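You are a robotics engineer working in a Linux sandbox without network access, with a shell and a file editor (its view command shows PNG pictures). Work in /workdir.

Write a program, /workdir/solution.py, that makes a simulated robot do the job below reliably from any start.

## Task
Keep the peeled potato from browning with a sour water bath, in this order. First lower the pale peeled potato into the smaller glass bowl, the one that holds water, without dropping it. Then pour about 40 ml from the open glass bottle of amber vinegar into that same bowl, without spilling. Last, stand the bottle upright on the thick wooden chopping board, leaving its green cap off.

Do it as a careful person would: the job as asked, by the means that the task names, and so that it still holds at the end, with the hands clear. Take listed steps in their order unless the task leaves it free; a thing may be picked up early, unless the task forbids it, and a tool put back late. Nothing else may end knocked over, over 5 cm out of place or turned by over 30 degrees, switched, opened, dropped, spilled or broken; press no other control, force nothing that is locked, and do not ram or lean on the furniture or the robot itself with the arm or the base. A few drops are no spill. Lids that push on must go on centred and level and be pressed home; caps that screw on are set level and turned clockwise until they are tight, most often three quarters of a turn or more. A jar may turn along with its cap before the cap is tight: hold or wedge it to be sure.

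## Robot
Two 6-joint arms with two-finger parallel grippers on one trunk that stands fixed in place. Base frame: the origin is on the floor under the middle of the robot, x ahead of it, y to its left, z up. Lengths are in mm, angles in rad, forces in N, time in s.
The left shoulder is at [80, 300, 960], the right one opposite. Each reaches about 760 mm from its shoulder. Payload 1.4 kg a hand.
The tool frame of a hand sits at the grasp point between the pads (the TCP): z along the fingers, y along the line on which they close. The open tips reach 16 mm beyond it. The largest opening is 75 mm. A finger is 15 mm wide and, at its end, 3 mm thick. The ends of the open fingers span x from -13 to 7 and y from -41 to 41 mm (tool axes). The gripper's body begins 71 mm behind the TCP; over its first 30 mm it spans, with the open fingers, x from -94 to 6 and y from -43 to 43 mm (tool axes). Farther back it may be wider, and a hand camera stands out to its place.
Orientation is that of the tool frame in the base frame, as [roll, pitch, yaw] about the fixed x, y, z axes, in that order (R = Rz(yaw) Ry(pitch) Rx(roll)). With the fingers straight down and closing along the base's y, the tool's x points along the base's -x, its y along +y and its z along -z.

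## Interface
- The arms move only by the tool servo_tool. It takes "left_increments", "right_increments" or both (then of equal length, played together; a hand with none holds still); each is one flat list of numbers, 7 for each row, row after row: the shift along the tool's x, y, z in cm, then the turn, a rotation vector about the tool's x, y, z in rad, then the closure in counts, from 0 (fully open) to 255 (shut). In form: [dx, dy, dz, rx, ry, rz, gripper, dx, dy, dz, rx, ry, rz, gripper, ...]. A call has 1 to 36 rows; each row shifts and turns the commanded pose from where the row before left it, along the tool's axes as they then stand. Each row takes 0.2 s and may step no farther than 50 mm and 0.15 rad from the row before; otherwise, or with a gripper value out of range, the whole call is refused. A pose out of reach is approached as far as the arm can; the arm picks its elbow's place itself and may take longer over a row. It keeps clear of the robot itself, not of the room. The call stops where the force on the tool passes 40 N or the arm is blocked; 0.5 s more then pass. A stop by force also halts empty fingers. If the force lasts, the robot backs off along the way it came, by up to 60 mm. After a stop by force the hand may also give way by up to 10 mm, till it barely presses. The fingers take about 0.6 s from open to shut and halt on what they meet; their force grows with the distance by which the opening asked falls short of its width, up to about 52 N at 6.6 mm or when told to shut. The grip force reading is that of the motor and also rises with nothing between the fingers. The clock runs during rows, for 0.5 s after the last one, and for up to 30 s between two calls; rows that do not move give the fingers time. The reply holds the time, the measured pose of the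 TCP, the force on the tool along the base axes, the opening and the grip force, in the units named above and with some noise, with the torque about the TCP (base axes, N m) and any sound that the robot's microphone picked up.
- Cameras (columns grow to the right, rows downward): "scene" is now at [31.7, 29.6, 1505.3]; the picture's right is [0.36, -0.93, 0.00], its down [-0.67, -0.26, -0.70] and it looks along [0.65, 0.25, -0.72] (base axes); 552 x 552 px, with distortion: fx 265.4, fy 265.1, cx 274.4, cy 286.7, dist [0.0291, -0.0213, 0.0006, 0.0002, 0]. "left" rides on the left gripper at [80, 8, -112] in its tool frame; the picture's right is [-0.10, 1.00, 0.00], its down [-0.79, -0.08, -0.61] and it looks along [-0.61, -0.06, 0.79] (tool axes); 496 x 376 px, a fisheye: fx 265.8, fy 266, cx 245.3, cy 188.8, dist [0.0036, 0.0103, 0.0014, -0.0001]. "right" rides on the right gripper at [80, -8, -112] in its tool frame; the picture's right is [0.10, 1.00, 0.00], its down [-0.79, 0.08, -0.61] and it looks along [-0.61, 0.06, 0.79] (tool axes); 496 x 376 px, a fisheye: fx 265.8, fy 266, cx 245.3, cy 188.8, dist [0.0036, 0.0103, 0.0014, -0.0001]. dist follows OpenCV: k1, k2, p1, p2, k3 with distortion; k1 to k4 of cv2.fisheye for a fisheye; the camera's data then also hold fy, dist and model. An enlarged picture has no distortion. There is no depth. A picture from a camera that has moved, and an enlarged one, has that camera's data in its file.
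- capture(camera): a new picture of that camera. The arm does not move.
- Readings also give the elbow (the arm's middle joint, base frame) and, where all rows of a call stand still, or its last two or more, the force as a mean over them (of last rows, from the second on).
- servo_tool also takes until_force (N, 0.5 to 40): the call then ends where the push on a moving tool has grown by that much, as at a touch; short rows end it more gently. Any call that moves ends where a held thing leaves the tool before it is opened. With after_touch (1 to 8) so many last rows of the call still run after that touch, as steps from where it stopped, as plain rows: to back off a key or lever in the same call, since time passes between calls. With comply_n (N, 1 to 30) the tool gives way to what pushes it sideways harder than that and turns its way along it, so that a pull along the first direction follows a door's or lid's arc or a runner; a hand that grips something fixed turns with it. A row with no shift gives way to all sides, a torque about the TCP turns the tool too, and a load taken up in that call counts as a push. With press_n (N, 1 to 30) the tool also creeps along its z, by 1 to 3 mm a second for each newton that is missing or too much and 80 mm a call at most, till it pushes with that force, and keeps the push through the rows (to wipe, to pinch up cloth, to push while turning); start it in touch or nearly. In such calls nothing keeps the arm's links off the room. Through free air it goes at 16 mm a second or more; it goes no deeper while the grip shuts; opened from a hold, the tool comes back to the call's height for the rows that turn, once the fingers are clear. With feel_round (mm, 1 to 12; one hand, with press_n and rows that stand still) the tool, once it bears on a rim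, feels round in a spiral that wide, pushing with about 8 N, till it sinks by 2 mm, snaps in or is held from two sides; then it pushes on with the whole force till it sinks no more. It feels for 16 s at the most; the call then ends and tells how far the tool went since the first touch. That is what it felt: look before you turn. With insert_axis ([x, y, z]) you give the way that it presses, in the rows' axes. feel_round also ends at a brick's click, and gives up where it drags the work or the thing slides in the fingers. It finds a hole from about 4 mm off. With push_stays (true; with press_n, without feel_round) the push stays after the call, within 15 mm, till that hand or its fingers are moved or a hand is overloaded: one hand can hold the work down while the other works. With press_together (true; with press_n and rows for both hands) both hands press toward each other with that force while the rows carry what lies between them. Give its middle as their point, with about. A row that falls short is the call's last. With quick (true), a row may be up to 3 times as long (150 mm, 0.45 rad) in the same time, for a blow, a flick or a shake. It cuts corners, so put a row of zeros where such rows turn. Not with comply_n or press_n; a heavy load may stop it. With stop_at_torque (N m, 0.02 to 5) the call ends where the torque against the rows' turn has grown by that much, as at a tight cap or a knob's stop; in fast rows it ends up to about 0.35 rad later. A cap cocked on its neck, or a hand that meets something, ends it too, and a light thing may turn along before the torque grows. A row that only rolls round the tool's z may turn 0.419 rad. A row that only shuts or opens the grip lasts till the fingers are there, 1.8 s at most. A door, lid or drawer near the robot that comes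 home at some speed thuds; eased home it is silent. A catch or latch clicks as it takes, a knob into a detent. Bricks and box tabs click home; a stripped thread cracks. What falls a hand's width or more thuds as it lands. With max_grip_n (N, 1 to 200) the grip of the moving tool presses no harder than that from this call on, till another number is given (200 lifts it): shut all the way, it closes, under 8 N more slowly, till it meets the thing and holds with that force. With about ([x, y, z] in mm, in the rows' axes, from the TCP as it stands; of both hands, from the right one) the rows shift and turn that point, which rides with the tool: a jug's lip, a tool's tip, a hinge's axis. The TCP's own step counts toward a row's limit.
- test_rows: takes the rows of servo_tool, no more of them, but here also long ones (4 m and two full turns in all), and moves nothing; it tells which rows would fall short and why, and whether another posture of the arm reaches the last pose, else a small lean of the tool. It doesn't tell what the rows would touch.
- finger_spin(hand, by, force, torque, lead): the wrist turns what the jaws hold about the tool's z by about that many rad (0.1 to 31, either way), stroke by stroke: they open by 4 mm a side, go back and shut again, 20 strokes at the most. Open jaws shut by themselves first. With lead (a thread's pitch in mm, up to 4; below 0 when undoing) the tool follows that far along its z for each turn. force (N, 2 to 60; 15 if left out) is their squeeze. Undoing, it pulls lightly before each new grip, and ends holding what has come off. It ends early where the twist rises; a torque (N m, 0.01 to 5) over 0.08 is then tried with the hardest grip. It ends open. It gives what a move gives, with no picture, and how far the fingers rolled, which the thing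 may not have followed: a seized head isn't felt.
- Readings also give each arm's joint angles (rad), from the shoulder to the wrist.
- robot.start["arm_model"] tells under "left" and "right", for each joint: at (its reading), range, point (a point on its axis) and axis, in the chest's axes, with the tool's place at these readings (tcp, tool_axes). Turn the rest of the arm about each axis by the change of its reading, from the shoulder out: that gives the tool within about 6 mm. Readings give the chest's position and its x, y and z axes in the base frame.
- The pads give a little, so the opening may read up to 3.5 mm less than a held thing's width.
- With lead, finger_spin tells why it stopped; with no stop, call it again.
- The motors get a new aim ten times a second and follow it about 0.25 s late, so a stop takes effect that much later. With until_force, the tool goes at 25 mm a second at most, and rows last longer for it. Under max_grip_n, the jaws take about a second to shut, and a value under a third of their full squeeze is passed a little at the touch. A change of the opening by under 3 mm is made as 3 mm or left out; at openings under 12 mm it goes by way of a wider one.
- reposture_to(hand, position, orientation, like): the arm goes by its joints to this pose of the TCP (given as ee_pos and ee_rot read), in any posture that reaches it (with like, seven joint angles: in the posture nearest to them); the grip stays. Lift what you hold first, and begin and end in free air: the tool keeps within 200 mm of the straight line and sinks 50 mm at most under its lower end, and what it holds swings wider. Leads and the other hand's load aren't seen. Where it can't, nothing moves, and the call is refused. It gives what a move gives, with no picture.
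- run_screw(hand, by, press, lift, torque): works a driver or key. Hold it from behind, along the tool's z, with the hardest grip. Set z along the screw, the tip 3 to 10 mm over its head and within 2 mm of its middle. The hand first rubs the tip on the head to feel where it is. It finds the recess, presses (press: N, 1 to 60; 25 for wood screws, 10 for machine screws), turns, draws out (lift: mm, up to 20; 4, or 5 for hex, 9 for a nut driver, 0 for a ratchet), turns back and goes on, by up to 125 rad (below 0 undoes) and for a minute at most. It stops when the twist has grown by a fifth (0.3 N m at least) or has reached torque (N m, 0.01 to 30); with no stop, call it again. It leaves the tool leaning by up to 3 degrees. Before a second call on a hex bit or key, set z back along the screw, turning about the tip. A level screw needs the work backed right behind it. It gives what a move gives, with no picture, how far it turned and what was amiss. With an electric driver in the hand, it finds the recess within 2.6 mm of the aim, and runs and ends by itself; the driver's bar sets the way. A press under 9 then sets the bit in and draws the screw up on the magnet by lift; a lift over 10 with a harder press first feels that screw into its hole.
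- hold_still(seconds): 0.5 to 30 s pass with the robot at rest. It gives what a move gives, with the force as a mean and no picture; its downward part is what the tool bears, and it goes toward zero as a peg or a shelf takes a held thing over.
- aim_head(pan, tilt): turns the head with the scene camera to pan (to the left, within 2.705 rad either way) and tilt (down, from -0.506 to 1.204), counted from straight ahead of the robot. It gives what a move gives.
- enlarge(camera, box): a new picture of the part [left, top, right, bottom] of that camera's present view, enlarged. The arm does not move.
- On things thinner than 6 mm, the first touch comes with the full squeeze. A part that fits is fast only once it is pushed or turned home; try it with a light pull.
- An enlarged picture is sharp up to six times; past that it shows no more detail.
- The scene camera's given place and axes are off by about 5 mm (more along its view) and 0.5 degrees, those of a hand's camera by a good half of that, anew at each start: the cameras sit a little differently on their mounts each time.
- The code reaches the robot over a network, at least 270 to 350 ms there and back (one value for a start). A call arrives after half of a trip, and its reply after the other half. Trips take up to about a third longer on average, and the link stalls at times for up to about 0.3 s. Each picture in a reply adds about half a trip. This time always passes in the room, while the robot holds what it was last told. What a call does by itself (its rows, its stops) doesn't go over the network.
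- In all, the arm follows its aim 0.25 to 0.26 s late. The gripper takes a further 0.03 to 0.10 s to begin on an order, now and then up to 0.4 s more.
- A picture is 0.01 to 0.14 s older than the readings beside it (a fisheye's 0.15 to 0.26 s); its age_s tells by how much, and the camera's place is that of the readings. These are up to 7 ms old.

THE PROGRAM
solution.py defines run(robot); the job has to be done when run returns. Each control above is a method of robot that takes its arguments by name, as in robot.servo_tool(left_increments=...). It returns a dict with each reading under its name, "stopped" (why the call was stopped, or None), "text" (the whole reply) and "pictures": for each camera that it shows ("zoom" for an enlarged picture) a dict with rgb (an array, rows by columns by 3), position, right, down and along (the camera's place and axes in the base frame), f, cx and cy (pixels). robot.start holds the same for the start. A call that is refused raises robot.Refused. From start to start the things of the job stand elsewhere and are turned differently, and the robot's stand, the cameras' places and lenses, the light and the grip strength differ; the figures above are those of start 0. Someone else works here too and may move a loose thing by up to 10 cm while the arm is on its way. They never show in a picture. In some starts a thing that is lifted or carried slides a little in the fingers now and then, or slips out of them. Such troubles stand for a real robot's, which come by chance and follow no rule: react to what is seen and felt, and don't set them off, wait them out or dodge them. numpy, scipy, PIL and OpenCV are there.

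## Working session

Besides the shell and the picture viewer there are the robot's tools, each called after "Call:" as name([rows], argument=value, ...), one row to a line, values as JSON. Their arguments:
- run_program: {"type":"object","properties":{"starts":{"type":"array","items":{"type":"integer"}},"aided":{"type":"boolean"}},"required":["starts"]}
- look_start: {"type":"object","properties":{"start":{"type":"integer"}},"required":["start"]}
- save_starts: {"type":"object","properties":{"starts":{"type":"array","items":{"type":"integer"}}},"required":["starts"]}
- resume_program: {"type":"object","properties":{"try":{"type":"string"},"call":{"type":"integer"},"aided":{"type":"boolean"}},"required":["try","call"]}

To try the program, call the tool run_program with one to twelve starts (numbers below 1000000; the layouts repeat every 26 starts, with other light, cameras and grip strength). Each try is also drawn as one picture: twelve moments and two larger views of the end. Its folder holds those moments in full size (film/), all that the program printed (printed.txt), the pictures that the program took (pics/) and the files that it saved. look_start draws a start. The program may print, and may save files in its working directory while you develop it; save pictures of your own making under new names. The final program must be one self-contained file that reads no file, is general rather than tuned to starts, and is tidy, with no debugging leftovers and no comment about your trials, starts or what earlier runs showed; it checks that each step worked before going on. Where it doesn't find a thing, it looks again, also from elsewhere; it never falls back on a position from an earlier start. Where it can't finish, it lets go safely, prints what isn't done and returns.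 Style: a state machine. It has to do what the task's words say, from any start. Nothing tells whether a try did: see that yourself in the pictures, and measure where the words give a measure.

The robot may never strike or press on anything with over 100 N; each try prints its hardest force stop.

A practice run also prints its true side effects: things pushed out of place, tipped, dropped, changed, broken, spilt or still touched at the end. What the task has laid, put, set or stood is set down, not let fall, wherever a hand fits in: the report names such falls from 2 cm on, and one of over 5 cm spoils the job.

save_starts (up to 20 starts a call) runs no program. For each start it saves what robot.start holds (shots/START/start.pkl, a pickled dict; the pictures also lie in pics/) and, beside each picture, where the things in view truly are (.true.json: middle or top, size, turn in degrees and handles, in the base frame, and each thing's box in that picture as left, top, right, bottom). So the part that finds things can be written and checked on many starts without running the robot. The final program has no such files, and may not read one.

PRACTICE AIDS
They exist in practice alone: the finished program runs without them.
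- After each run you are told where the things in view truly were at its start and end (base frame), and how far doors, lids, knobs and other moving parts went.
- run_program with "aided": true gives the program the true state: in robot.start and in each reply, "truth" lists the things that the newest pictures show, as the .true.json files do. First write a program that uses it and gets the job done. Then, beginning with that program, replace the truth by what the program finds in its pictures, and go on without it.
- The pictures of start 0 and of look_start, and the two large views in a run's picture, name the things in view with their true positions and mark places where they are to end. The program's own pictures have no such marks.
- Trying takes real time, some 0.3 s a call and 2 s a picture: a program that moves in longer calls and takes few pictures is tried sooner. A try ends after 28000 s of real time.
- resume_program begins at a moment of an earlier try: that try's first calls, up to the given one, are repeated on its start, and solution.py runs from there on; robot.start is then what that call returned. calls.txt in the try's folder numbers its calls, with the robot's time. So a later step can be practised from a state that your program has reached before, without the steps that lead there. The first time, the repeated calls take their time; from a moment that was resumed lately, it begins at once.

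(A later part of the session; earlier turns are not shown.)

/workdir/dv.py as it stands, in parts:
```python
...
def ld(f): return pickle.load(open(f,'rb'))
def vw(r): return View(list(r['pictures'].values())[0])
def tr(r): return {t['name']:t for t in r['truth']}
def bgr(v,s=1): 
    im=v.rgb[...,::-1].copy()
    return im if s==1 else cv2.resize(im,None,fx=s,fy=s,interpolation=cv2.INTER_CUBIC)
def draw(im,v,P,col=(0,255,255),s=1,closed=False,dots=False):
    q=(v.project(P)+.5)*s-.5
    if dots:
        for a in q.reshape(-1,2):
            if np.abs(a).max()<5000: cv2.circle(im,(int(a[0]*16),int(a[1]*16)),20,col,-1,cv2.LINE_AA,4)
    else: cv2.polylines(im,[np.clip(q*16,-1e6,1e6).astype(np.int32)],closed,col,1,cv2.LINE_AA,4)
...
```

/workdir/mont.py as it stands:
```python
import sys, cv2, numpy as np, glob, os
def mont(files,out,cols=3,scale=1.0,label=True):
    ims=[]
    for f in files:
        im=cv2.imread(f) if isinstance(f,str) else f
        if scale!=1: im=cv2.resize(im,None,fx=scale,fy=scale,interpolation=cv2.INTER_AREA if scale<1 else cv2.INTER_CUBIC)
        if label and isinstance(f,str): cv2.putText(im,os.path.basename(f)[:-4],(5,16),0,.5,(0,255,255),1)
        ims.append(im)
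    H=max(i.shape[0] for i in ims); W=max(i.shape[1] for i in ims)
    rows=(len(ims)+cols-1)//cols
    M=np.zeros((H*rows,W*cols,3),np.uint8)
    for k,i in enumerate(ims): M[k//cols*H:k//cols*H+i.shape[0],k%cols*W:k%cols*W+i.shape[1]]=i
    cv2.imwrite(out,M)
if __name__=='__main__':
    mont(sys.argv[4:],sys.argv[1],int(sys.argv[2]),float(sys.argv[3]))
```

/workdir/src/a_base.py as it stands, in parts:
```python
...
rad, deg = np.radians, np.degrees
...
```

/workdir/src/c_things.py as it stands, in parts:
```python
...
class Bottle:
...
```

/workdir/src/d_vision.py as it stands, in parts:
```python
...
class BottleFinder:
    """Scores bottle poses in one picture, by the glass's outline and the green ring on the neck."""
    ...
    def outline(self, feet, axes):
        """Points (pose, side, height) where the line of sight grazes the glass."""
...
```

View /workdir/dbg/a.png

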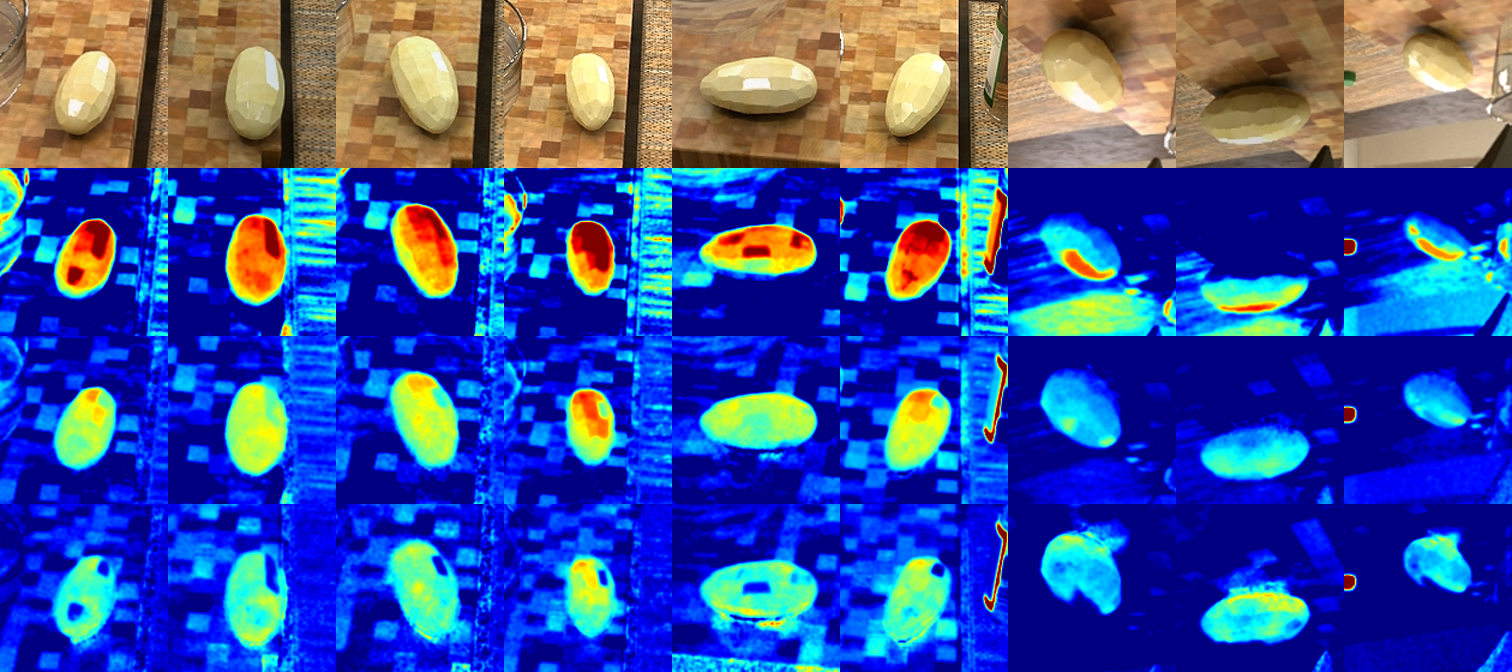

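```bash
cd /workdir; ls; ls src; cat src/a_base.py src/dev.py src/b_arm.py
```

```text
dbg
dv.py
kin.py
mont.py
pics
runs
shots
solution.py
src
start0
t1.py
t2.py
t3.py
t4.py
t5.py
t6.py
tab.py
a_base.py
b_arm.py
c_things.py
d_vision.py
dev.py
x1.py
x2.py
import math

import cv2
import numpy as np
from scipy import ndimage
from scipy.optimize import least_squares
from scipy.spatial.transform import Rotation

UP = np.array([0.0, 0.0, 1.0])
FINGERS_DOWN = np.diag([-1.0, 1.0, -1.0])
OPEN, SHUT = 0, 255
rad, deg = np.radians, np.degrees


# ---------------------------------------------------------------- geometry

def norm(v):
    return float(np.linalg.norm(v))


def unit(v):
    v = np.asarray(v, float)
    return v / np.linalg.norm(v, axis=-1, keepdims=True)


def turn(vector):
    return Rotation.from_rotvec(np.asarray(vector, float)).as_matrix()


def turn_vector(R):
    return Rotation.from_matrix(R).as_rotvec()


def heading(azimuth):
    return np.array([math.cos(azimuth), math.sin(azimuth), 0.0])


def hand_axes(azimuth, lean, roll=0.0):
    """Tool axes with the fingers leaning from straight down toward an azimuth."""
    angles = np.stack(np.broadcast_arrays(azimuth, -np.asarray(lean), -np.asarray(roll)), -1)
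    return Rotation.from_euler("ZYZ", angles).as_matrix() @ FINGERS_DOWN


def between(a, b, step=25.0, step_turn=0.1):
    """Poses on the straight way from pose a (left out) to pose b."""
    w = turn_vector(a[1].T @ b[1])
    n = max(1, math.ceil(norm(b[0] - a[0]) / step), math.ceil(norm(w) / step_turn))
    return [(a[0] + (b[0] - a[0]) * k / n, a[1] @ turn(w * k / n)) for k in range(1, n + 1)]


def through(poses, step=25.0, step_turn=0.1):
    """Poses on the straight ways through a list of poses, the first left out."""
    return [p for a, b in zip(poses, poses[1:]) for p in between(a, b, step, step_turn)]


def stacked(poses):
    return np.array([p for p, _ in poses]), np.array([R for _, R in poses])


class View:
    """A picture with its camera's lens and place."""

    def __init__(self, picture):
        self.rgb = picture["rgb"]
        self.height, self.width = self.rgb.shape[:2]
        self.origin = np.array(picture["position"], float)
        axes = np.column_stack([picture["right"], picture["down"], picture["along"]])
        self.axes = Rotation.from_matrix(axes).as_matrix()
        self.focal = np.array([picture["f"], picture.get("fy", picture["f"])], float)
        self.centre = np.array([picture["cx"], picture["cy"]], float)
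        self.dist = np.array(picture.get("dist", np.zeros(5)), float)
        self.fisheye = picture.get("model") == "fisheye"

    def project(self, points):
        c = (np.asarray(points, float) - self.origin) @ self.axes
        k = self.dist
        if self.fisheye:
            r = np.maximum(np.hypot(c[..., 0], c[..., 1]), 1e-9)
            t = np.arctan2(r, c[..., 2])
            t2 = np.minimum(t * t, 2.5)
            xy = c[..., :2] * (t * (1 + t2 * (k[0] + t2 * (k[1] + t2 * (k[2] + t2 * k[3])))) / r)[..., None]
        else:
            depth = np.maximum(c[..., 2], 1e-3)
            x, y = c[..., 0] / depth, c[..., 1] / depth
            r2 = np.minimum(x * x + y * y, 2.5)
            g = 1 + r2 * (k[0] + r2 * (k[1] + r2 * k[4]))
            xy = np.stack([x * g + 2 * k[2] * x * y + k[3] * (r2 + 2 * x * x),
                           y * g + k[2] * (r2 + 2 * y * y) + 2 * k[3] * x * y], -1)
        return xy * self.focal + self.centre

    def rays(self, pixels):
        pixels = np.asarray(pixels, float)
        xy = ((pixels - self.centre) / self.focal).reshape(-1, 1, 2)
        undistort = cv2.fisheye.undistortPoints if self.fisheye else cv2.undistortPoints
        xy = undistort(xy, np.eye(3), self.dist).reshape(pixels.shape)
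        return unit(np.concatenate([xy, np.ones(xy.shape[:-1] + (1,))], -1)) @ self.axes.T

    def on_level(self, pixels, z):
        d = self.rays(pixels)
        return self.origin + d * ((z - self.origin[2]) / d[..., 2])[..., None]

    def shows(self, pixels, margin=0):
        return ((pixels >= margin) & (pixels <= np.array([self.width, self.height]) - 1 - margin)).all(-1)


def sample(image, pixels):
    """The image's values at any array of pixel places."""
    flat = np.asarray(pixels, np.float32).reshape(-1, 2)
    count = len(flat)
    grid = np.resize(flat, (-(-count // 1024), 1024, 2))
    values = cv2.remap(image, grid, None, cv2.INTER_LINEAR, borderMode=cv2.BORDER_REPLICATE)
    return values.reshape((-1,) + image.shape[2:])[:count].reshape(pixels.shape[:-1] + image.shape[2:])


# ---------------------------------------------------------------- arms

class Kinematics:
    """Closed-form joint angles of one arm: a turning base, three parallel joints, a side swing, a roll."""

    def __init__(self, model, chest):
        used = [i for i, axis in enumerate(model["axis"]) if norm(axis) > 0.5]
        self.at = np.array(model["at"])[used]
        self.range = np.array(model["range"])[used]
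        axis = unit(np.array(model["axis"])[used])
        point = np.array(model["point"])[used] + chest
        R = Rotation.from_matrix(np.array(model["tool_axes"]).T).as_matrix()
        wrist = point[5] + axis[5] * ((point[4] - point[5]) @ axis[5])
        self.wrist_in_tool = R.T @ (wrist - np.array(model["tcp"]) - chest)
        normal = axis[1]
        out = np.cross(normal, UP)
        links = np.array([point[2] - point[1], point[3] - point[2], wrist - point[3]])
        self.base = np.append(point[0][:2], point[1][2])
        self.offset = (point[1] - point[0]) @ out
        self.lengths = np.linalg.norm(links, axis=1)
        slopes = np.arctan2(links @ out, links[:, 2]) % (2 * np.pi)
        slopes[0] = math.atan2(links[0] @ out, links[0][2])
        self.signs = np.array([np.sign(axis[0][2]), 1, 1, 1,
                               np.sign(np.cross(axis[4], R[:, 2]) @ normal), np.sign(axis[5] @ R[:, 2])])
        self.zero = self._angles(math.atan2(out[1], out[0]), slopes, normal, R)

    @staticmethod
    def _angles(azimuth, slopes, normal, R):
        swing = np.arcsin(np.clip((R[..., 2] * normal).sum(-1), -1, 1))
        roll = np.arctan2((R[..., 0] * normal).sum(-1), (R[..., 1] * normal).sum(-1))
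        return np.stack([azimuth, slopes[0], slopes[1] - slopes[0], slopes[2] - slopes[1], swing, roll], -1)

    def solve(self, p, R):
        """For tool poses: the room left to the joints' ends (rad), the joints, and points along the arm."""
        upper, fore, last = self.lengths
        wrist = p + R @ self.wrist_in_tool
        azimuth = np.arctan2(wrist[..., 1] - self.base[1], wrist[..., 0] - self.base[0])
        out = np.stack([np.cos(azimuth), np.sin(azimuth), 0 * azimuth], -1)
        normal = np.cross(UP, out)

        def along(slope):
            return out * np.sin(slope)[..., None] + UP * np.cos(slope)[..., None]

        last_slope = np.arctan2((R[..., 2] * out).sum(-1), R[..., 2, 2]) % (2 * np.pi)
        knuckle = wrist - last * along(last_slope)
        shoulder = self.base + self.offset * out
        span = knuckle - shoulder
        reach = np.linalg.norm(span, axis=-1)
        bend = np.arccos(np.clip((reach ** 2 - upper ** 2 - fore ** 2) / (2 * upper * fore), -1, 1))
        upper_slope = (np.arctan2((span * out).sum(-1), span[..., 2])
                       - np.arctan2(fore * np.sin(bend), upper + fore * np.cos(bend)))
        angles = self._angles(azimuth, (upper_slope, upper_slope + bend, last_slope), normal, R)
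        joints = self.at + self.signs * (angles - self.zero)
        room = np.minimum(joints - self.range[:, 0], self.range[:, 1] - joints).min(-1)
        room = np.minimum(room, (upper + fore - reach) / 100.0)
        return room, joints, (shoulder + upper * along(upper_slope), knuckle, wrist)
import pickle  # DEV
np.set_printoptions(precision=1, suppress=True, linewidth=220)  # DEV
def log(*a):  # DEV
    with open('log.txt', 'a') as f: print(*[round(float(x), 3) if isinstance(x, (float, np.floating)) else x for x in a], file=f)  # DEV
def keep(name, data):  # DEV
    keep.n = getattr(keep, 'n', 0) + 1  # DEV
    with open('k%03d_%s.pkl' % (keep.n, name), 'wb') as f: pickle.dump(data, f)  # DEV


class Arm:
    """One arm: its latest readings, and moves given as poses in the base frame."""

    ROW_TIME, MOST_ROWS = 0.2, 36

    def __init__(self, robot, side):
        self.robot, self.side = robot, side
        self.outward = 1.0 if side == "left" else -1.0
        self.kinematics = Kinematics(robot.start["arm_model"][side], np.array(robot.start["chest position"]))
        self.grip = OPEN
        self.read(robot.start)

    def read(self, reply):
        self.p = np.array(reply[self.side + "_ee_pos"], float)
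        self.R = Rotation.from_euler("xyz", reply[self.side + "_ee_rot"]).as_matrix()
        self.opening = reply[self.side + "_gripper_width"]
        self.force = np.array(reply.get(self.side + "_mean force", reply[self.side + "_contact_force"]), float)
        self.time = reply["time_s"]
        self.stopped = reply["stopped"]
        self.reply = reply  # DEV

    @property
    def pose(self):
        return self.p, self.R

    def play(self, poses, **options):
        """One row for each pose, counted from where the hand is read to be. False if it was stopped."""
        rows = []
        for (p0, R0), (p1, R1) in zip([self.pose] + poses, poses):
            rows.append([*(R0.T @ (p1 - p0) / 10.0), *turn_vector(R0.T @ R1), self.grip])
        for first in range(0, len(rows), self.MOST_ROWS):
            flat = [float(v) for row in rows[first:first + self.MOST_ROWS] for v in row]
            self.read(self.robot.servo_tool(**{self.side + "_increments": flat}, **options))
            log('move', self.side, len(flat) // 7, self.p, 'err', self.p - poses[min(first + self.MOST_ROWS, len(poses)) - 1][0], 'F', self.force, 'w', self.opening, self.stopped, self.time)  # DEV
            if self.stopped:
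                log(self.reply['text'])  # DEV
                return False
        return True

    def glide(self, waypoints, speed=160.0, spin=0.55, **options):
        """Through the waypoints at the given pace (mm/s, rad/s), easing in and out."""
        dense = [self.pose] + through([self.pose] + list(waypoints), 4.0, 0.02)
        p, R = stacked(dense)
        turns = Rotation.from_matrix(R[:-1].transpose(0, 2, 1) @ R[1:]).as_rotvec()
        steps = np.maximum(np.linalg.norm(np.diff(p, axis=0), axis=1) / speed, np.linalg.norm(turns, axis=1) / spin)
        clock = np.append(0.0, np.cumsum(steps + 1e-9))
        count = math.ceil(clock[-1] / self.ROW_TIME)
        count += 2 if count > 1 else 0
        pace = np.minimum(np.minimum(np.arange(1, count + 1), np.arange(count, 0, -1)), 3)
        places = np.interp(np.cumsum(pace) / pace.sum() * clock[-1], clock, np.arange(len(dense)))
        poses = []
        for place in places:
            k = min(int(place), len(dense) - 2)
            poses.append((p[k] + (p[k + 1] - p[k]) * (place - k), R[k] @ turn(turns[k] * (place - k))))
        return self.play(poses, **options)

    def go(self, waypoints, within=2.5, **pace):
        """Glide, then make up for sag and friction until the last pose is read as reached."""
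        p, R = waypoints[-1]
        if not self.glide(waypoints, **pace):
            return False
        for _ in range(2):
            if norm(p - self.p) <= within and norm(turn_vector(self.R.T @ R)) <= 0.008 * within:
                break
            if not self.glide([(p, R)], speed=60.0, spin=0.2):
                return False
        return norm(p - self.p) < within + 15.0

    def set_grip(self, closure, rows=5, **options):
        self.grip = closure
        return self.play([self.pose] * rows, **options)
```

```bash
cd /workdir; cat src/c_things.py src/d_vision.py; cat dv.py; cat t3.py; cat t5.py
```

```text
# ---------------------------------------------------------------- the things, in mm

TABLE_TOP, BOARD_TOP = 921.0, 960.0
BOARD_HALF = np.array([214.5, 220.0])
BOWL_RADIUS, BOWL_HEIGHT, BOWL_FOOT_RADIUS, BOWL_FLOOR = 97.5, 86.0, 84.0, 5.0
POTATO_HALF = np.array([54.0, 27.0, 23.5])
BOTTLE_RADIUS, BOTTLE_HEIGHT, BOTTLE_WALL, BOTTLE_FLOOR = 33.0, 233.0, 3.0, 6.0
BOTTLE_PROFILE = np.array([[0, 29.0], [2, 31.4], [6, 32.8], [126, 32.9], [133, 32.5], [142, 30.6], [162, 24.0],
                           [182, 16.6], [192, 13.7], [200, 12.7], [233, 12.9]])
RING_HEIGHT, RING_RADIUS, LABEL_TOP = 215.0, 15.2, 122.5


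def bottle_radius(z):
    return np.interp(z, *BOTTLE_PROFILE.T)


def circle(centre, radius, count=24):
    angles = np.linspace(0, 2 * np.pi, count, endpoint=False)
    return np.asarray(centre)[..., None, :] + radius * np.stack([np.cos(angles), np.sin(angles), 0 * angles], -1)


class Board:
    def __init__(self, x, y, yaw):
        self.centre, self.axes = np.array([x, y, BOARD_TOP]), turn(UP * yaw)

    def outside(self, points):
        """How far points lie outside the board's outline; negative inside."""
        over = np.abs(((points - self.centre) @ self.axes)[..., :2]) - BOARD_HALF
        return np.linalg.norm(np.maximum(over, 0), axis=-1) + np.minimum(over.max(-1), 0)

    def distance(self, points):
        side, above = self.outside(points), points[..., 2] - BOARD_TOP
        return np.hypot(np.maximum(side, 0), np.maximum(above, 0)) + np.minimum(np.maximum(side, above), 0)


class Bowl:
    def __init__(self, foot):
        self.foot = np.asarray(foot, float)
        self.rim = self.foot + BOWL_HEIGHT * UP

    def hull(self):
        return np.vstack([circle(self.foot, BOWL_FOOT_RADIUS), circle(self.rim, BOWL_RADIUS)])

    def distance(self, points):
        """Distance from the glass wall."""
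        d = points - self.foot
        z = np.clip(d[..., 2], 0, BOWL_HEIGHT)
        wall = BOWL_FOOT_RADIUS + (BOWL_RADIUS - BOWL_FOOT_RADIUS) * z / BOWL_HEIGHT - 3.0
        return np.hypot(np.hypot(d[..., 0], d[..., 1]) - wall, d[..., 2] - z) - 3.0


class Potato:
    def __init__(self, centre, yaw):
        self.centre, self.yaw, self.axes = np.asarray(centre, float), yaw, turn(UP * yaw)

    def hull(self):
        shell = [circle(UP * math.sin(t), math.cos(t), 16) for t in (-1.2, -0.6, 0.0, 0.6, 1.2)]
        return self.centre + (np.vstack(shell) * POTATO_HALF) @ self.axes.T

    def distance(self, points):
        d = (points - self.centre) @ self.axes
        d[..., 0] = np.maximum(np.abs(d[..., 0]) - (POTATO_HALF[0] - POTATO_HALF[1]), 0)
        return np.linalg.norm(d, axis=-1) - POTATO_HALF[1]


class Bottle:
    def __init__(self, foot, axis=UP):
        self.foot, self.axis = np.asarray(foot, float), unit(axis)

    def at(self, height):
        return self.foot + height * self.axis

    def hull(self):
        axes = Rotation.align_vectors(self.axis, UP)[0].as_matrix()
        return self.foot + np.vstack([circle(z * UP, r + 2.0, 12) for z, r in BOTTLE_PROFILE[[0, 2, 4, -1]]]) @ axes.T

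    def distance(self, points):
        d = points - self.foot
        along = d @ self.axis
        z = np.clip(along, 0, BOTTLE_HEIGHT)
        side = np.linalg.norm(d - along[..., None] * self.axis, axis=-1) - bottle_radius(z)
        return np.where(along == z, side, np.hypot(np.maximum(side, 0), along - z))


# ---------------------------------------------------------------- finding things in pictures

def log_colours(view, blur):
    return np.log(cv2.GaussianBlur(view.rgb.astype(np.float32), (0, 0), blur) + 10.0)


def level_grid(centre, half, step, yaw=0.0):
    """A square grid of points on a level plane."""
    offsets = np.arange(-half, half + step / 2, step)
    x, y = np.meshgrid(offsets, offsets, indexing="ij")
    return centre + np.stack([x, y, 0 * x], -1) @ turn(UP * yaw).T


def covered(view, things, margin):
    """Mask of the pixels that the things take up."""
    mask = np.zeros((view.height, view.width), np.uint8)
    for thing in things:
        pixels = np.clip(view.project(thing.hull()), -2000, 2000)
        cv2.fillConvexPoly(mask, cv2.convexHull(np.round(pixels).astype(np.int32)), 1)
    return cv2.dilate(mask, np.ones((2 * margin + 1,) * 2, np.uint8)) > 0


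def climb(score, start, steps, rounds=9, batch=120):
    """Shrinking random search for the highest score of a batch-wise function."""
    random = np.random.default_rng(0)
    best, steps = np.array(start, float), np.array(steps, float)
    for _ in range(rounds):
        trials = np.vstack([best, best + random.normal(size=(batch, len(best))) * steps])
        scores = score(trials)
        best, steps = trials[scores.argmax()], steps * 0.68
    return best, float(scores.max())


def find_board(view):
    """The board: the patch of its size that is most orange against what lies around it."""
    rgb = cv2.GaussianBlur(view.rgb.astype(np.float32), (0, 0), 0.8)
    orange = rgb[..., 0] - rgb[..., 2]
    step, best = 5.0, (0.0, None)
    inner = tuple(int(2 * h / step) | 1 for h in BOARD_HALF)
    outer = tuple(n + 10 for n in inner)
    for yaw in rad(np.arange(-40, 41, 5)):
        grid = level_grid(np.array([600.0, 100.0, BOARD_TOP]), 650.0, step, yaw)
        pixels = view.project(grid)
        top = sample(orange, pixels) * view.shows(pixels)
        inside = ndimage.uniform_filter(top, inner)
        share = np.prod(inner) / np.prod(outer)
        around = (ndimage.uniform_filter(top, outer) - share * inside) / (1 - share)
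        peak = np.unravel_index((inside - around).argmax(), top.shape)
        contrast = (inside - around)[peak]
        if contrast > best[0]:
            best = (contrast, (*grid[peak][:2], yaw), contrast / inside[peak])
    return Board(*best[1]) if best[1] and best[2] > 0.35 else None


def refine_board(view, board):
    """Lay the board's outline on the edges where its top is brighter than what lies beyond."""
    red = log_colours(view, 0.8)[..., 0].copy()
    along = np.linspace(-0.9, 0.9, 40)
    normals = np.repeat([[1.0, 0], [-1, 0], [0, 1], [0, -1]], len(along), axis=0)
    edge = (normals + np.tile(along, 4)[:, None] * normals[:, ::-1]) * BOARD_HALF

    def score(trials):
        axes = Rotation.from_rotvec(trials[:, 2:] * UP).as_matrix()[:, :, :2]
        centres = np.column_stack([trials[:, :2], np.full(len(trials), BOARD_TOP)])
        inner, outer = (sample(red, view.project(centres[:, None] + (edge + s * normals) @ axes.transpose(0, 2, 1)))
                        for s in (-5.0, 5.0))
        return np.tanh(inner - outer).mean(-1)

    start = (*board.centre[:2], turn_vector(board.axes)[2])
    best, quality = climb(score, start, (12.0, 12.0, 0.04))
    log('board', best, quality)  # DEV
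    return Board(*best) if quality > 0.2 else None


def find_bowl(view, near, reach, least=0.5):
    """The water bowl, by the thin dark and bright lines that its rim draws."""
    colours = log_colours(view, 0.6).mean(-1)
    ring = circle(np.zeros(3), 1.0, 144)
    rim_radius, rim_level = BOWL_RADIUS - 2.0, BOARD_TOP + BOWL_HEIGHT - 1.5

    def score(trials):
        centres = np.column_stack([trials, np.full(len(trials), rim_level)])
        bands = np.stack([sample(colours, view.project(centres[:, None] + ring * (rim_radius + s)))
                          for s in (-3.0, -1.5, 0.0, 1.5, 3.0)])
        bands = bands.reshape(5, len(trials), -1, 4).mean(-1)
        return np.tanh(np.abs(np.diff(bands, 2, axis=0)).mean(0) / 0.12).mean(-1)

    trials = level_grid(near, reach, 3.0).reshape(-1, 3)[:, :2]
    scores = np.concatenate([score(part) for part in np.array_split(trials, len(trials) // 1000 + 1)])
    best, quality = climb(score, trials[scores.argmax()], (1.5, 1.5), 4, 40)
    log('bowl', best, quality, np.median(scores))  # DEV
    return Bowl(np.append(best, BOARD_TOP)) if quality > least else None


def pale_pixels(view, board):
    """Mask of the pale yellow of peeled potato, judged against the colour of the board's wood."""
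    colours = log_colours(view, 1.0)
    pixels = view.project(level_grid(board.centre, 200.0, 8.0)).reshape(-1, 2)
    seen = sample(colours, pixels[view.shows(pixels)])
    seen = seen[seen[:, 0] > np.percentile(seen[:, 0], 90) - 0.7] if len(seen) else seen
    if len(seen) < 20:
        return np.zeros(colours.shape[:2], bool)
    red, green, blue = np.moveaxis(colours - np.median(seen, axis=0), -1, 0)
    yellow = (green - red > 0.17) & (green - red < 0.45) & (green - red > 0.45 * (blue - red)) & (green > -0.45)
    glint = (green > 0.25) & (green - red > 0.17)
    yellow = ndimage.binary_opening(yellow, iterations=2)
    return ndimage.binary_fill_holes(ndimage.binary_dilation(yellow, iterations=5, mask=yellow | glint))


def find_potato(view, board):
    """The peeled potato: a pale patch with the outline that its lying ellipsoid would have."""
    labels, count = ndimage.label(pale_pixels(view, board))
    best = (0.3, None)
    for label in range(1, count + 1):
        pixels = np.argwhere(labels == label)[:, ::-1].astype(np.int32)
        if len(pixels) < 150 or not view.shows(pixels, 2).all():
            continue
        outline = cv2.convexHull(pixels)[:, 0]
        if view.rays(outline)[:, 2].max() > -0.1:
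            continue
        on_board = board.outside(view.on_level(outline.mean(0), BOARD_TOP + POTATO_HALF[2])) < 0
        level = (BOARD_TOP if on_board else TABLE_TOP) + POTATO_HALF[2]
        m = cv2.moments(view.on_level(outline, level)[:, :2].astype(np.float32))
        centre = np.array([m["m10"] / m["m00"], m["m01"] / m["m00"], level])
        slant = (centre - view.origin)[:2] / (centre - view.origin)[2] * POTATO_HALF[2]
        spread = 4 * np.array([[m["mu20"], m["mu11"]], [m["mu11"], m["mu02"]]]) / m["m00"] - np.outer(slant, slant)
        values, vectors = np.linalg.eigh(spread)
        misfit = np.abs(np.sqrt(np.maximum(values[::-1], 0)) / POTATO_HALF[:2] - 1).max()
        log('potato', centre, np.sqrt(np.abs(values)), misfit)  # DEV
        if misfit < best[0]:
            best = (misfit, Potato(centre, math.atan2(vectors[1, 1], vectors[0, 1])))
    return best[1]


class BottleFinder:
    """Scores bottle poses in one picture, by the glass's outline and the green ring on the neck."""

    HEIGHTS = np.linspace(8.0, 208.0, 80)
    RUN = 5

    def __init__(self, view, hidden=None):
        self.view = view
        self.colours = log_colours(view, 0.7)
        self.green = np.clip(self.colours[..., 1] - self.colours[..., 0] + 0.05, 0.0, 0.45) / 0.45
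        self.free = np.ones(self.green.shape, np.float32) if hidden is None else (~hidden).astype(np.float32)

    def _frame(self, feet, axes):
        """For each pose: the camera's height along the axis, its distance, the ways toward it and across."""
        to_camera = self.view.origin - feet
        height = (to_camera * axes).sum(-1, keepdims=True)
        toward = to_camera - height * axes
        distance = np.linalg.norm(toward, axis=-1, keepdims=True)
        return height, distance, toward / distance, np.cross(axes, toward / distance)

    def outline(self, feet, axes):
        """Points (pose, side, height) where the line of sight grazes the glass."""
        height, distance, toward, across = self._frame(feet, axes)
        z = self.HEIGHTS
        r, slope = bottle_radius(z), (bottle_radius(z + 3) - bottle_radius(z - 3)) / 6
        sine = np.clip((r + slope * (height - z)) / distance, -0.98, 0.98)
        middle = feet[:, None] + z[:, None] * axes[:, None] + (r * sine)[..., None] * toward[:, None]
        half = (r * np.sqrt(1 - sine ** 2))[..., None] * across[:, None]
        return np.stack([middle - half, middle + half], 1)

    def arc(self, feet, axes, z, radius, angles):
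        """Points on the near side of a circle round the bottle."""
        _, _, toward, across = self._frame(feet, axes)
        around = np.cos(angles)[:, None] * toward[:, None] + np.sin(angles)[:, None] * across[:, None]
        return (feet + z * axes)[:, None] + radius * around

    def _usable(self, pixels):
        return sample(self.free, pixels) * self.view.shows(pixels, 1)

    def _edges(self, points):
        pixels = self.view.project(points)
        normal = unit(np.gradient(pixels, axis=-2))[..., ::-1] * [1, -1]
        step = sample(self.colours, pixels + normal) - sample(self.colours, pixels - normal)
        runs = step.reshape(len(points), -1, self.RUN, 3).mean(2)
        usable = self._usable(pixels).reshape(len(points), -1, self.RUN).min(-1)
        strength = np.sqrt(np.linalg.norm(runs, axis=-1) / 0.5)
        return (np.tanh(strength) * usable + 0.4 * (1 - usable)).mean(-1)

    def ring_score(self, feet, axes):
        pixels = [self.view.project(self.arc(feet, axes, RING_HEIGHT + rise, RING_RADIUS - 0.5, np.linspace(-1.3, 1.3, 11)))
                  for rise in (-5.5, 0.0, 4.5)]
        below, on, above = (sample(self.green, p) for p in pixels)
        return ((on - 0.5 * (below + above)) * self._usable(pixels[1])).mean(-1)

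    def outline_score(self, feet, axes):
        return self._edges(self.outline(feet, axes))

    def base_score(self, feet, axes):
        return self._edges(self.arc(feet, axes, 1.5, 30.8, np.linspace(-1.1, 1.1, 20)))

    def search(self, feet):
        """The standing place, of those given, that fits best, and how well the ring and the outline fit."""
        ring = np.concatenate([self.ring_score(part, UP + 0 * part) for part in np.array_split(feet, len(feet) // 5000 + 1)])
        feet = feet[np.argsort(-ring)[:60]]
        start = feet[(self.ring_score(feet, UP + 0 * feet) + self.outline_score(feet, UP + 0 * feet)).argmax()]
        return self.fit(Bottle(start), 2.0, 0.01)

    def fit(self, guess, shift, tilt):
        """The pose near the guess that fits best; shift (mm) and tilt (rad) say how far it may be off."""
        across = np.linalg.svd(guess.axis[None])[2][1:]
        spread = np.array([shift] * 3 + [tilt] * 2)
        pivot = 120.0

        def poses(trials):
            axes = unit(guess.axis + trials[:, 3:] @ across)
            return guess.at(pivot) + trials[:, :3] - pivot * axes, axes

        def score(trials):
            feet, axes = poses(trials)
            return (self.outline_score(feet, axes) + 0.15 * self.ring_score(feet, axes)
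                    + 0.1 * self.base_score(feet, axes) - 0.004 * ((trials / spread) ** 2).sum(-1))

        trials = np.random.default_rng(1).normal(size=(1500, 5)) * spread
        starts = trials[np.argsort(-score(trials))[:3]]
        best = max((climb(score, start, spread * 0.4) for start in starts), key=lambda found: found[1])[0]
        feet, axes = poses(climb(score, best, np.minimum(spread * 0.2, [1, 1, 1, 0.008, 0.008]), 5)[0][None])
        return Bottle(feet[0], axes[0]), float(self.ring_score(feet, axes)[0]), float(self.outline_score(feet, axes)[0])
import sys, glob, pickle, os, json, time
for _f in sorted(glob.glob('/workdir/src/[a-w]_*.py')): exec(compile(open(_f).read(),_f,'exec'))
from mont import mont
np.set_printoptions(precision=1,suppress=True,linewidth=200)
def log(*a): pass
def keep(*a): pass
def ld(f): return pickle.load(open(f,'rb'))
def vw(r): return View(list(r['pictures'].values())[0])
def tr(r): return {t['name']:t for t in r['truth']}
def bgr(v,s=1): 
    im=v.rgb[...,::-1].copy()
    return im if s==1 else cv2.resize(im,None,fx=s,fy=s,interpolation=cv2.INTER_CUBIC)
def draw(im,v,P,col=(0,255,255),s=1,closed=False,dots=False):
    q=(v.project(P)+.5)*s-.5
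    if dots:
        for a in q.reshape(-1,2):
            if np.abs(a).max()<5000: cv2.circle(im,(int(a[0]*16),int(a[1]*16)),20,col,-1,cv2.LINE_AA,4)
    else: cv2.polylines(im,[np.clip(q*16,-1e6,1e6).astype(np.int32)],closed,col,1,cv2.LINE_AA,4)
def circ(c,r,n=60):
    a=np.linspace(0,2*np.pi,n); return np.asarray(c,float)+r*np.c_[np.cos(a),np.sin(a),0*a]
from dv import *
def contrast(g,mask,s=1.0,S=9):
    m=mask.astype(np.float32)
    def blur(a,k): return cv2.GaussianBlur(a*m,(0,0),k)/(cv2.GaussianBlur(m,(0,0),k)+1e-4)
    g=np.log(g.astype(np.float32)+8)
    return (blur(g,s)-blur(g,S))*m
def register(hv,sv,valid,dbg=None):
    uu,vv=np.meshgrid(np.arange(hv.width),np.arange(hv.height)); px=np.stack([uu,vv],-1).astype(float)
    cam=hv.rays(px)@hv.axes
    g=hv.rgb[...,1].astype(np.float32); rgb=hv.rgb.astype(np.float32)
    wood=(rgb[...,0]>1.25*rgb[...,2]+5)&(rgb[...,0]>50)
    A=contrast(g,wood)
    o0,R0=hv.origin.copy(),hv.axes.copy()
    for reach,tol in ((56,4),(12,2),(5,1.2)):
        d=cam@hv.axes.T; t=(960-hv.origin[2])/np.minimum(d[...,2],-1e-3); P=hv.origin+d*t[...,None]
        ok=valid(P)&(d[...,2]<-.22)
        B=contrast(sample(sv.rgb[...,1].astype(np.float32),sv.project(P)),ok)
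        h=16; W=[];Q=[]
        Ap=np.pad(A,reach+h)
        for y in range(h,hv.height-h,12):
            for x in range(h,hv.width-h,12):
                if ok[y-h:y+h+1,x-h:x+h+1].mean()<.9: continue
                m=cv2.matchTemplate(Ap[y:y+2*(reach+h)+1,x:x+2*(reach+h)+1],B[y-h:y+h+1,x-h:x+h+1],cv2.TM_CCOEFF_NORMED)
                j,i=np.unravel_index(m.argmax(),m.shape)
                if m[j,i]<.5 or not(0<i<2*reach and 0<j<2*reach): continue
                dx=.5*(m[j,i-1]-m[j,i+1])/(m[j,i-1]-2*m[j,i]+m[j,i+1]-1e-9); dy=.5*(m[j-1,i]-m[j+1,i])/(m[j-1,i]-2*m[j,i]+m[j+1,i]-1e-9)
                W.append(P[y,x]); Q.append((x+i-reach+dx,y+j-reach+dy))
        W=np.array(W);Q=np.array(Q)
        if len(W)<8: return None
        c=hv.rays(Q)@hv.axes; n=c[:,:2]/c[:,2:]
        okk,rv,tv,inl=cv2.solvePnPRansac(W,n,np.eye(3),None,reprojectionError=tol/265*1.3,iterationsCount=500,flags=cv2.SOLVEPNP_AP3P)
        if not okk: return None
        inl=inl[:,0]
        def res(x):
            hv.origin=o0+x[:3]; hv.axes=turn(x[3:]/100)@R0
            return np.r_[(hv.project(W[inl])-Q[inl]).ravel(),x[:3]/15,x[3:]/8]
        s=least_squares(res,np.zeros(6),loss='soft_l1'); e=res(s.x)
        msg=(len(W),len(inl),round(float(np.std(e)),2))
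    return s.x,msg
if __name__=='__main__':
  for s in (0,12,2):
    r=ld(glob.glob(f'runs/006_start{s}/k003*')[0]); sv=vw(r); T=tr(ld(glob.glob(f'runs/006_start{s}/k001*')[0]))
    bc=np.array(T['chopping board']['centre'])
    valid=lambda P:(np.abs(P[...,0]-bc[0])<215)&(np.abs(P[...,1]-bc[1])<220)
    for f in sorted(glob.glob(f'runs/006_start{s}/k*_hand.pkl')):
        hr=ld(f); hv=vw(hr); t0=time.time(); o0=hv.origin.copy()
        out=register(hv,sv,valid)
        if out is None: print(s,f,'fail'); continue
        x,msg=out
        R=turn(x[3:]/100); Rt=R0=None
        tcp_off=hv.axes.T
        from_cam=np.array([-80,-8,112.]); camR=np.column_stack([[-0.10,1,0],[-.79,-.08,-.61],[-.61,-.06,.79]])
        Rtool=vw(hr).axes@camR.T
        print(s,f[-13:],'dcam',x[:3],'rot deg',deg(x[3:]/100),'dTCP',x[:3]+(R-np.eye(3))@Rtool@from_cam,'dWrist',x[:3]+(R-np.eye(3))@Rtool@(from_cam+[-44,0,-166]),msg,round(time.time()-t0,1))
from dv import *
import dv
ims=[]
for f in sorted(glob.glob('runs/005_start*/data.pkl')):
    D=ld(f); T=tr(D['start']); t0=time.time()
    L=[]; dv.log=lambda *a:L.append(a)
    b0=find_board(vw(D['scene'])); v=vw(D['board']); b=refine_board(v,b0); t1=time.time()
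    bowl=find_bowl(v,b.centre,140); t2=time.time(); p=find_potato(v,b)
    tb=np.array(T['chopping board']['centre'])
    m=vw(D['mat']); F=BottleFinder(m); bo,rs,os_=F.search(level_grid(np.array([580,-100,TABLE_TOP]),260,2.).reshape(-1,3)); t3=time.time()
    tp=T['peeled potato']
    print(f[14:-9].ljust(3),'board',(b0.centre-tb)[:2],(b.centre-tb)[:2],'%.1f %.2f'%(deg(turn_vector(b.axes)[2]),L[0][2]),'bowl',(bowl.foot-T['glass water bowl']['centre'])[:2],'%.2f %.2f'%L[1][2:],
      'pot',None if p is None else ((p.centre-tp['centre'])[:2],round((deg(p.yaw)-tp['yaw']+90)%180-90)),[l[2] for l in L[2:]],'bot',(bo.at(117)-T['vinegar bottle']['centre']),'%.2f %.2f'%(rs,os_),'t %.1f %.1f %.1f'%(t1-t0,t2-t1,t3-t2))
    im=bgr(v); mk=pale_pixels(v,b); im[mk^ndimage.binary_erosion(mk)]=(255,0,0); draw(im,v,circ(bowl.rim,BOWL_RADIUS+4)); draw(im,v,b.centre+(np.array([[1,1,0],[1,-1,0],[-1,-1,0],[-1,1,0]])*[*BOARD_HALF,0])@b.axes.T,closed=True)
    ims.append(im[130:460])
mont(ims[:6],'dbg/a.png',3,.9)
```

```bash
cd /workdir; cat src/x2.py; ls runs/006_start0 runs/007_start2; cat t6.py | head -30; cat mont.py
```

```text
def run(robot):
    L = Arm(robot, 'left')
    b = np.array([526., -140, 1021]); az = math.atan2(b[1] - 300, b[0] - 60)
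    for k, (so, dz, lean) in enumerate(((110, 120, 60), (110, 40, 60))):
        L.go([(b - so * heading(az) + [0, 0, dz], hand_axes(az, rad(lean)))])
        r = robot.capture(camera='left'); keep('pre', r); v = vw = View(r['pictures']['left'])
        for z, h in (((85, 52), (10, 52)) if k == 0 else ((-60, 52), (10, 52))):
            u, w = v.project(b + [0, 0, z]) - [0, 18]
            w = max(w, h)
            keep('z', robot.enlarge(camera='left', box=[int(u - h * 1.32), int(w - h), int(u + h * 1.32), int(w + h)]))
runs/006_start0:
calls.txt
film
film.png
k001_scene.pkl
k002_bottle.pkl
k003_board.pkl
k004_hand.pkl
k005_shape.pkl
k006_hand.pkl
k007_shape.pkl
k008_hand.pkl
k009_shape.pkl
k010_pre.pkl
k011_pre.pkl
k012_pre.pkl
k013_shape.pkl
log.txt
pics
printed.txt
solution.py

runs/007_start2:
calls.txt
film
film.png
k001_pre.pkl
k002_z.pkl
k003_z.pkl
k004_pre.pkl
k005_z.pkl
k006_z.pkl
log.txt
pics
printed.txt
solution.py
from dv import *
ims=[];rows=[[],[],[],[]]
items=[(f'runs/005_start{s}/data.pkl','board') for s in (0,1,4,5,7,11)]+[(f'runs/006_start{s}/k004_hand.pkl',None) for s in (0,12,2)]
for f,k in items:
    D=ld(f)
    if k: T=tr(D['start']); v=vw(D[k])
    else: T=tr(ld(f.replace('k004_hand','k001_scene'))); v=vw(D)
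    tb=Board(*T['chopping board']['centre'][:2],0)
    c=log_colours(v,1.); px=v.project(level_grid(tb.centre,200,4.)).reshape(-1,2); px=px[v.shows(px)]; B=sample(c,px); B=B[B[:,0]>np.percentile(B[:,0],90)-.7]; med=np.median(B,0)
    r,g,b=np.moveaxis(c-med,-1,0)
    u,w=v.project(np.array(T['peeled potato']['centre'])).astype(int); h=70
    u=min(max(u,h),v.width-h); w=max(w,h)
    sl=np.s_[w-h:w+h,u-h:u+h]
    rows[0].append(bgr(v)[sl])
    for i,y in enumerate(((g-r),(g-r)-.25*(b-r),(g-r)-.4*(b-r))):
        rows[i+1].append(cv2.applyColorMap(np.clip(y[sl]/.25*255,0,255).astype(np.uint8),cv2.COLORMAP_JET))
mont(sum(rows,[]),'dbg/a.png',9,1.2)
import sys, cv2, numpy as np, glob, os
def mont(files,out,cols=3,scale=1.0,label=True):
    ims=[]
    for f in files:
        im=cv2.imread(f) if isinstance(f,str) else f
        if scale!=1: im=cv2.resize(im,None,fx=scale,fy=scale,interpolation=cv2.INTER_AREA if scale<1 else cv2.INTER_CUBIC)
        if label and isinstance(f,str): cv2.putText(im,os.path.basename(f)[:-4],(5,16),0,.5,(0,255,255),1)
        ims.append(im)
    H=max(i.shape[0] for i in ims); W=max(i.shape[1] for i in ims)
    rows=(len(ims)+cols-1)//cols
    M=np.zeros((H*rows,W*cols,3),np.uint8)
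    for k,i in enumerate(ims): M[k//cols*H:k//cols*H+i.shape[0],k%cols*W:k%cols*W+i.shape[1]]=i
    cv2.imwrite(out,M)
if __name__=='__main__':
    mont(sys.argv[4:],sys.argv[1],int(sys.argv[2]),float(sys.argv[3]))
```

```bash
cd /workdir; cat > t7.py <<'E'
from dv import *
def drawb(im,v,F,b,col=(0,255,255),s=1):
    o=F.outline(b.foot[None],b.axis[None])[0]
    for k in (0,1): draw(im,v,o[k][::2],col,s,dots=True)
    draw(im,v,F.arc(b.foot[None],b.axis[None],RING_HEIGHT,RING_RADIUS,np.linspace(-1.5,1.5,9))[0],col,s,dots=True)
    draw(im,v,F.arc(b.foot[None],b.axis[None],1.5,30.8,np.linspace(-1.5,1.5,9))[0],col,s,dots=True)
if __name__=='__main__':
  ims=[]
  for s in (0,12,2):
    T=tr(ld(glob.glob(f'runs/006_start{s}/k001*')[0])); c=np.array(T['vinegar bottle']['centre']); g=Bottle([c[0],c[1],921])
    for f in sorted(glob.glob(f'runs/006_start{s}/k*_pre.pkl')):
        r=ld(f); v=vw(r); F=BottleFinder(v); t0=time.time()
        b,rs,os_=F.fit(g,10,.04)
        print(s,b.at(100)-g.at(100),deg(b.axis[:2]),'%.2f %.2f %.1fs'%(rs,os_,time.time()-t0))
        im=bgr(v); drawb(im,v,F,b); ims.append(im)
  mont(ims,'dbg/a.png',3,1)
E
python3 t7.py
```

```text
0 [-0.8 -3.9 -0.8] [-0.1 -1.2] 0.35 0.71 0.9s
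0 [-0.5 -2.9 -0.4] [-0.5 -0.7] 0.38 0.69 0.8s
0 [ 0.1 -2.2  0.4] [ 0.1 -1.5] 0.00 0.69 0.7s
12 [-13.2  -7.5  25.4] [-1.3  1.4] 0.00 0.68 0.8s
12 [-13.4  -7.4  12.9] [-1.9  2. ] -0.01 0.65 0.8s
12 [ -8.6 -14.4  28.1] [ 0.2 -1.2] 0.02 0.66 0.9s
2 [ 12.2   6.7 -25.3] [1.8 0.8] 0.39 0.68 0.6s
2 [ 14.3   0.2 -20.3] [1.4 2.5] 0.41 0.63 0.4s
2 [ 23.6 -11.8  -1.9] [1.1 2.1] -0.01 0.67 0.4s
```

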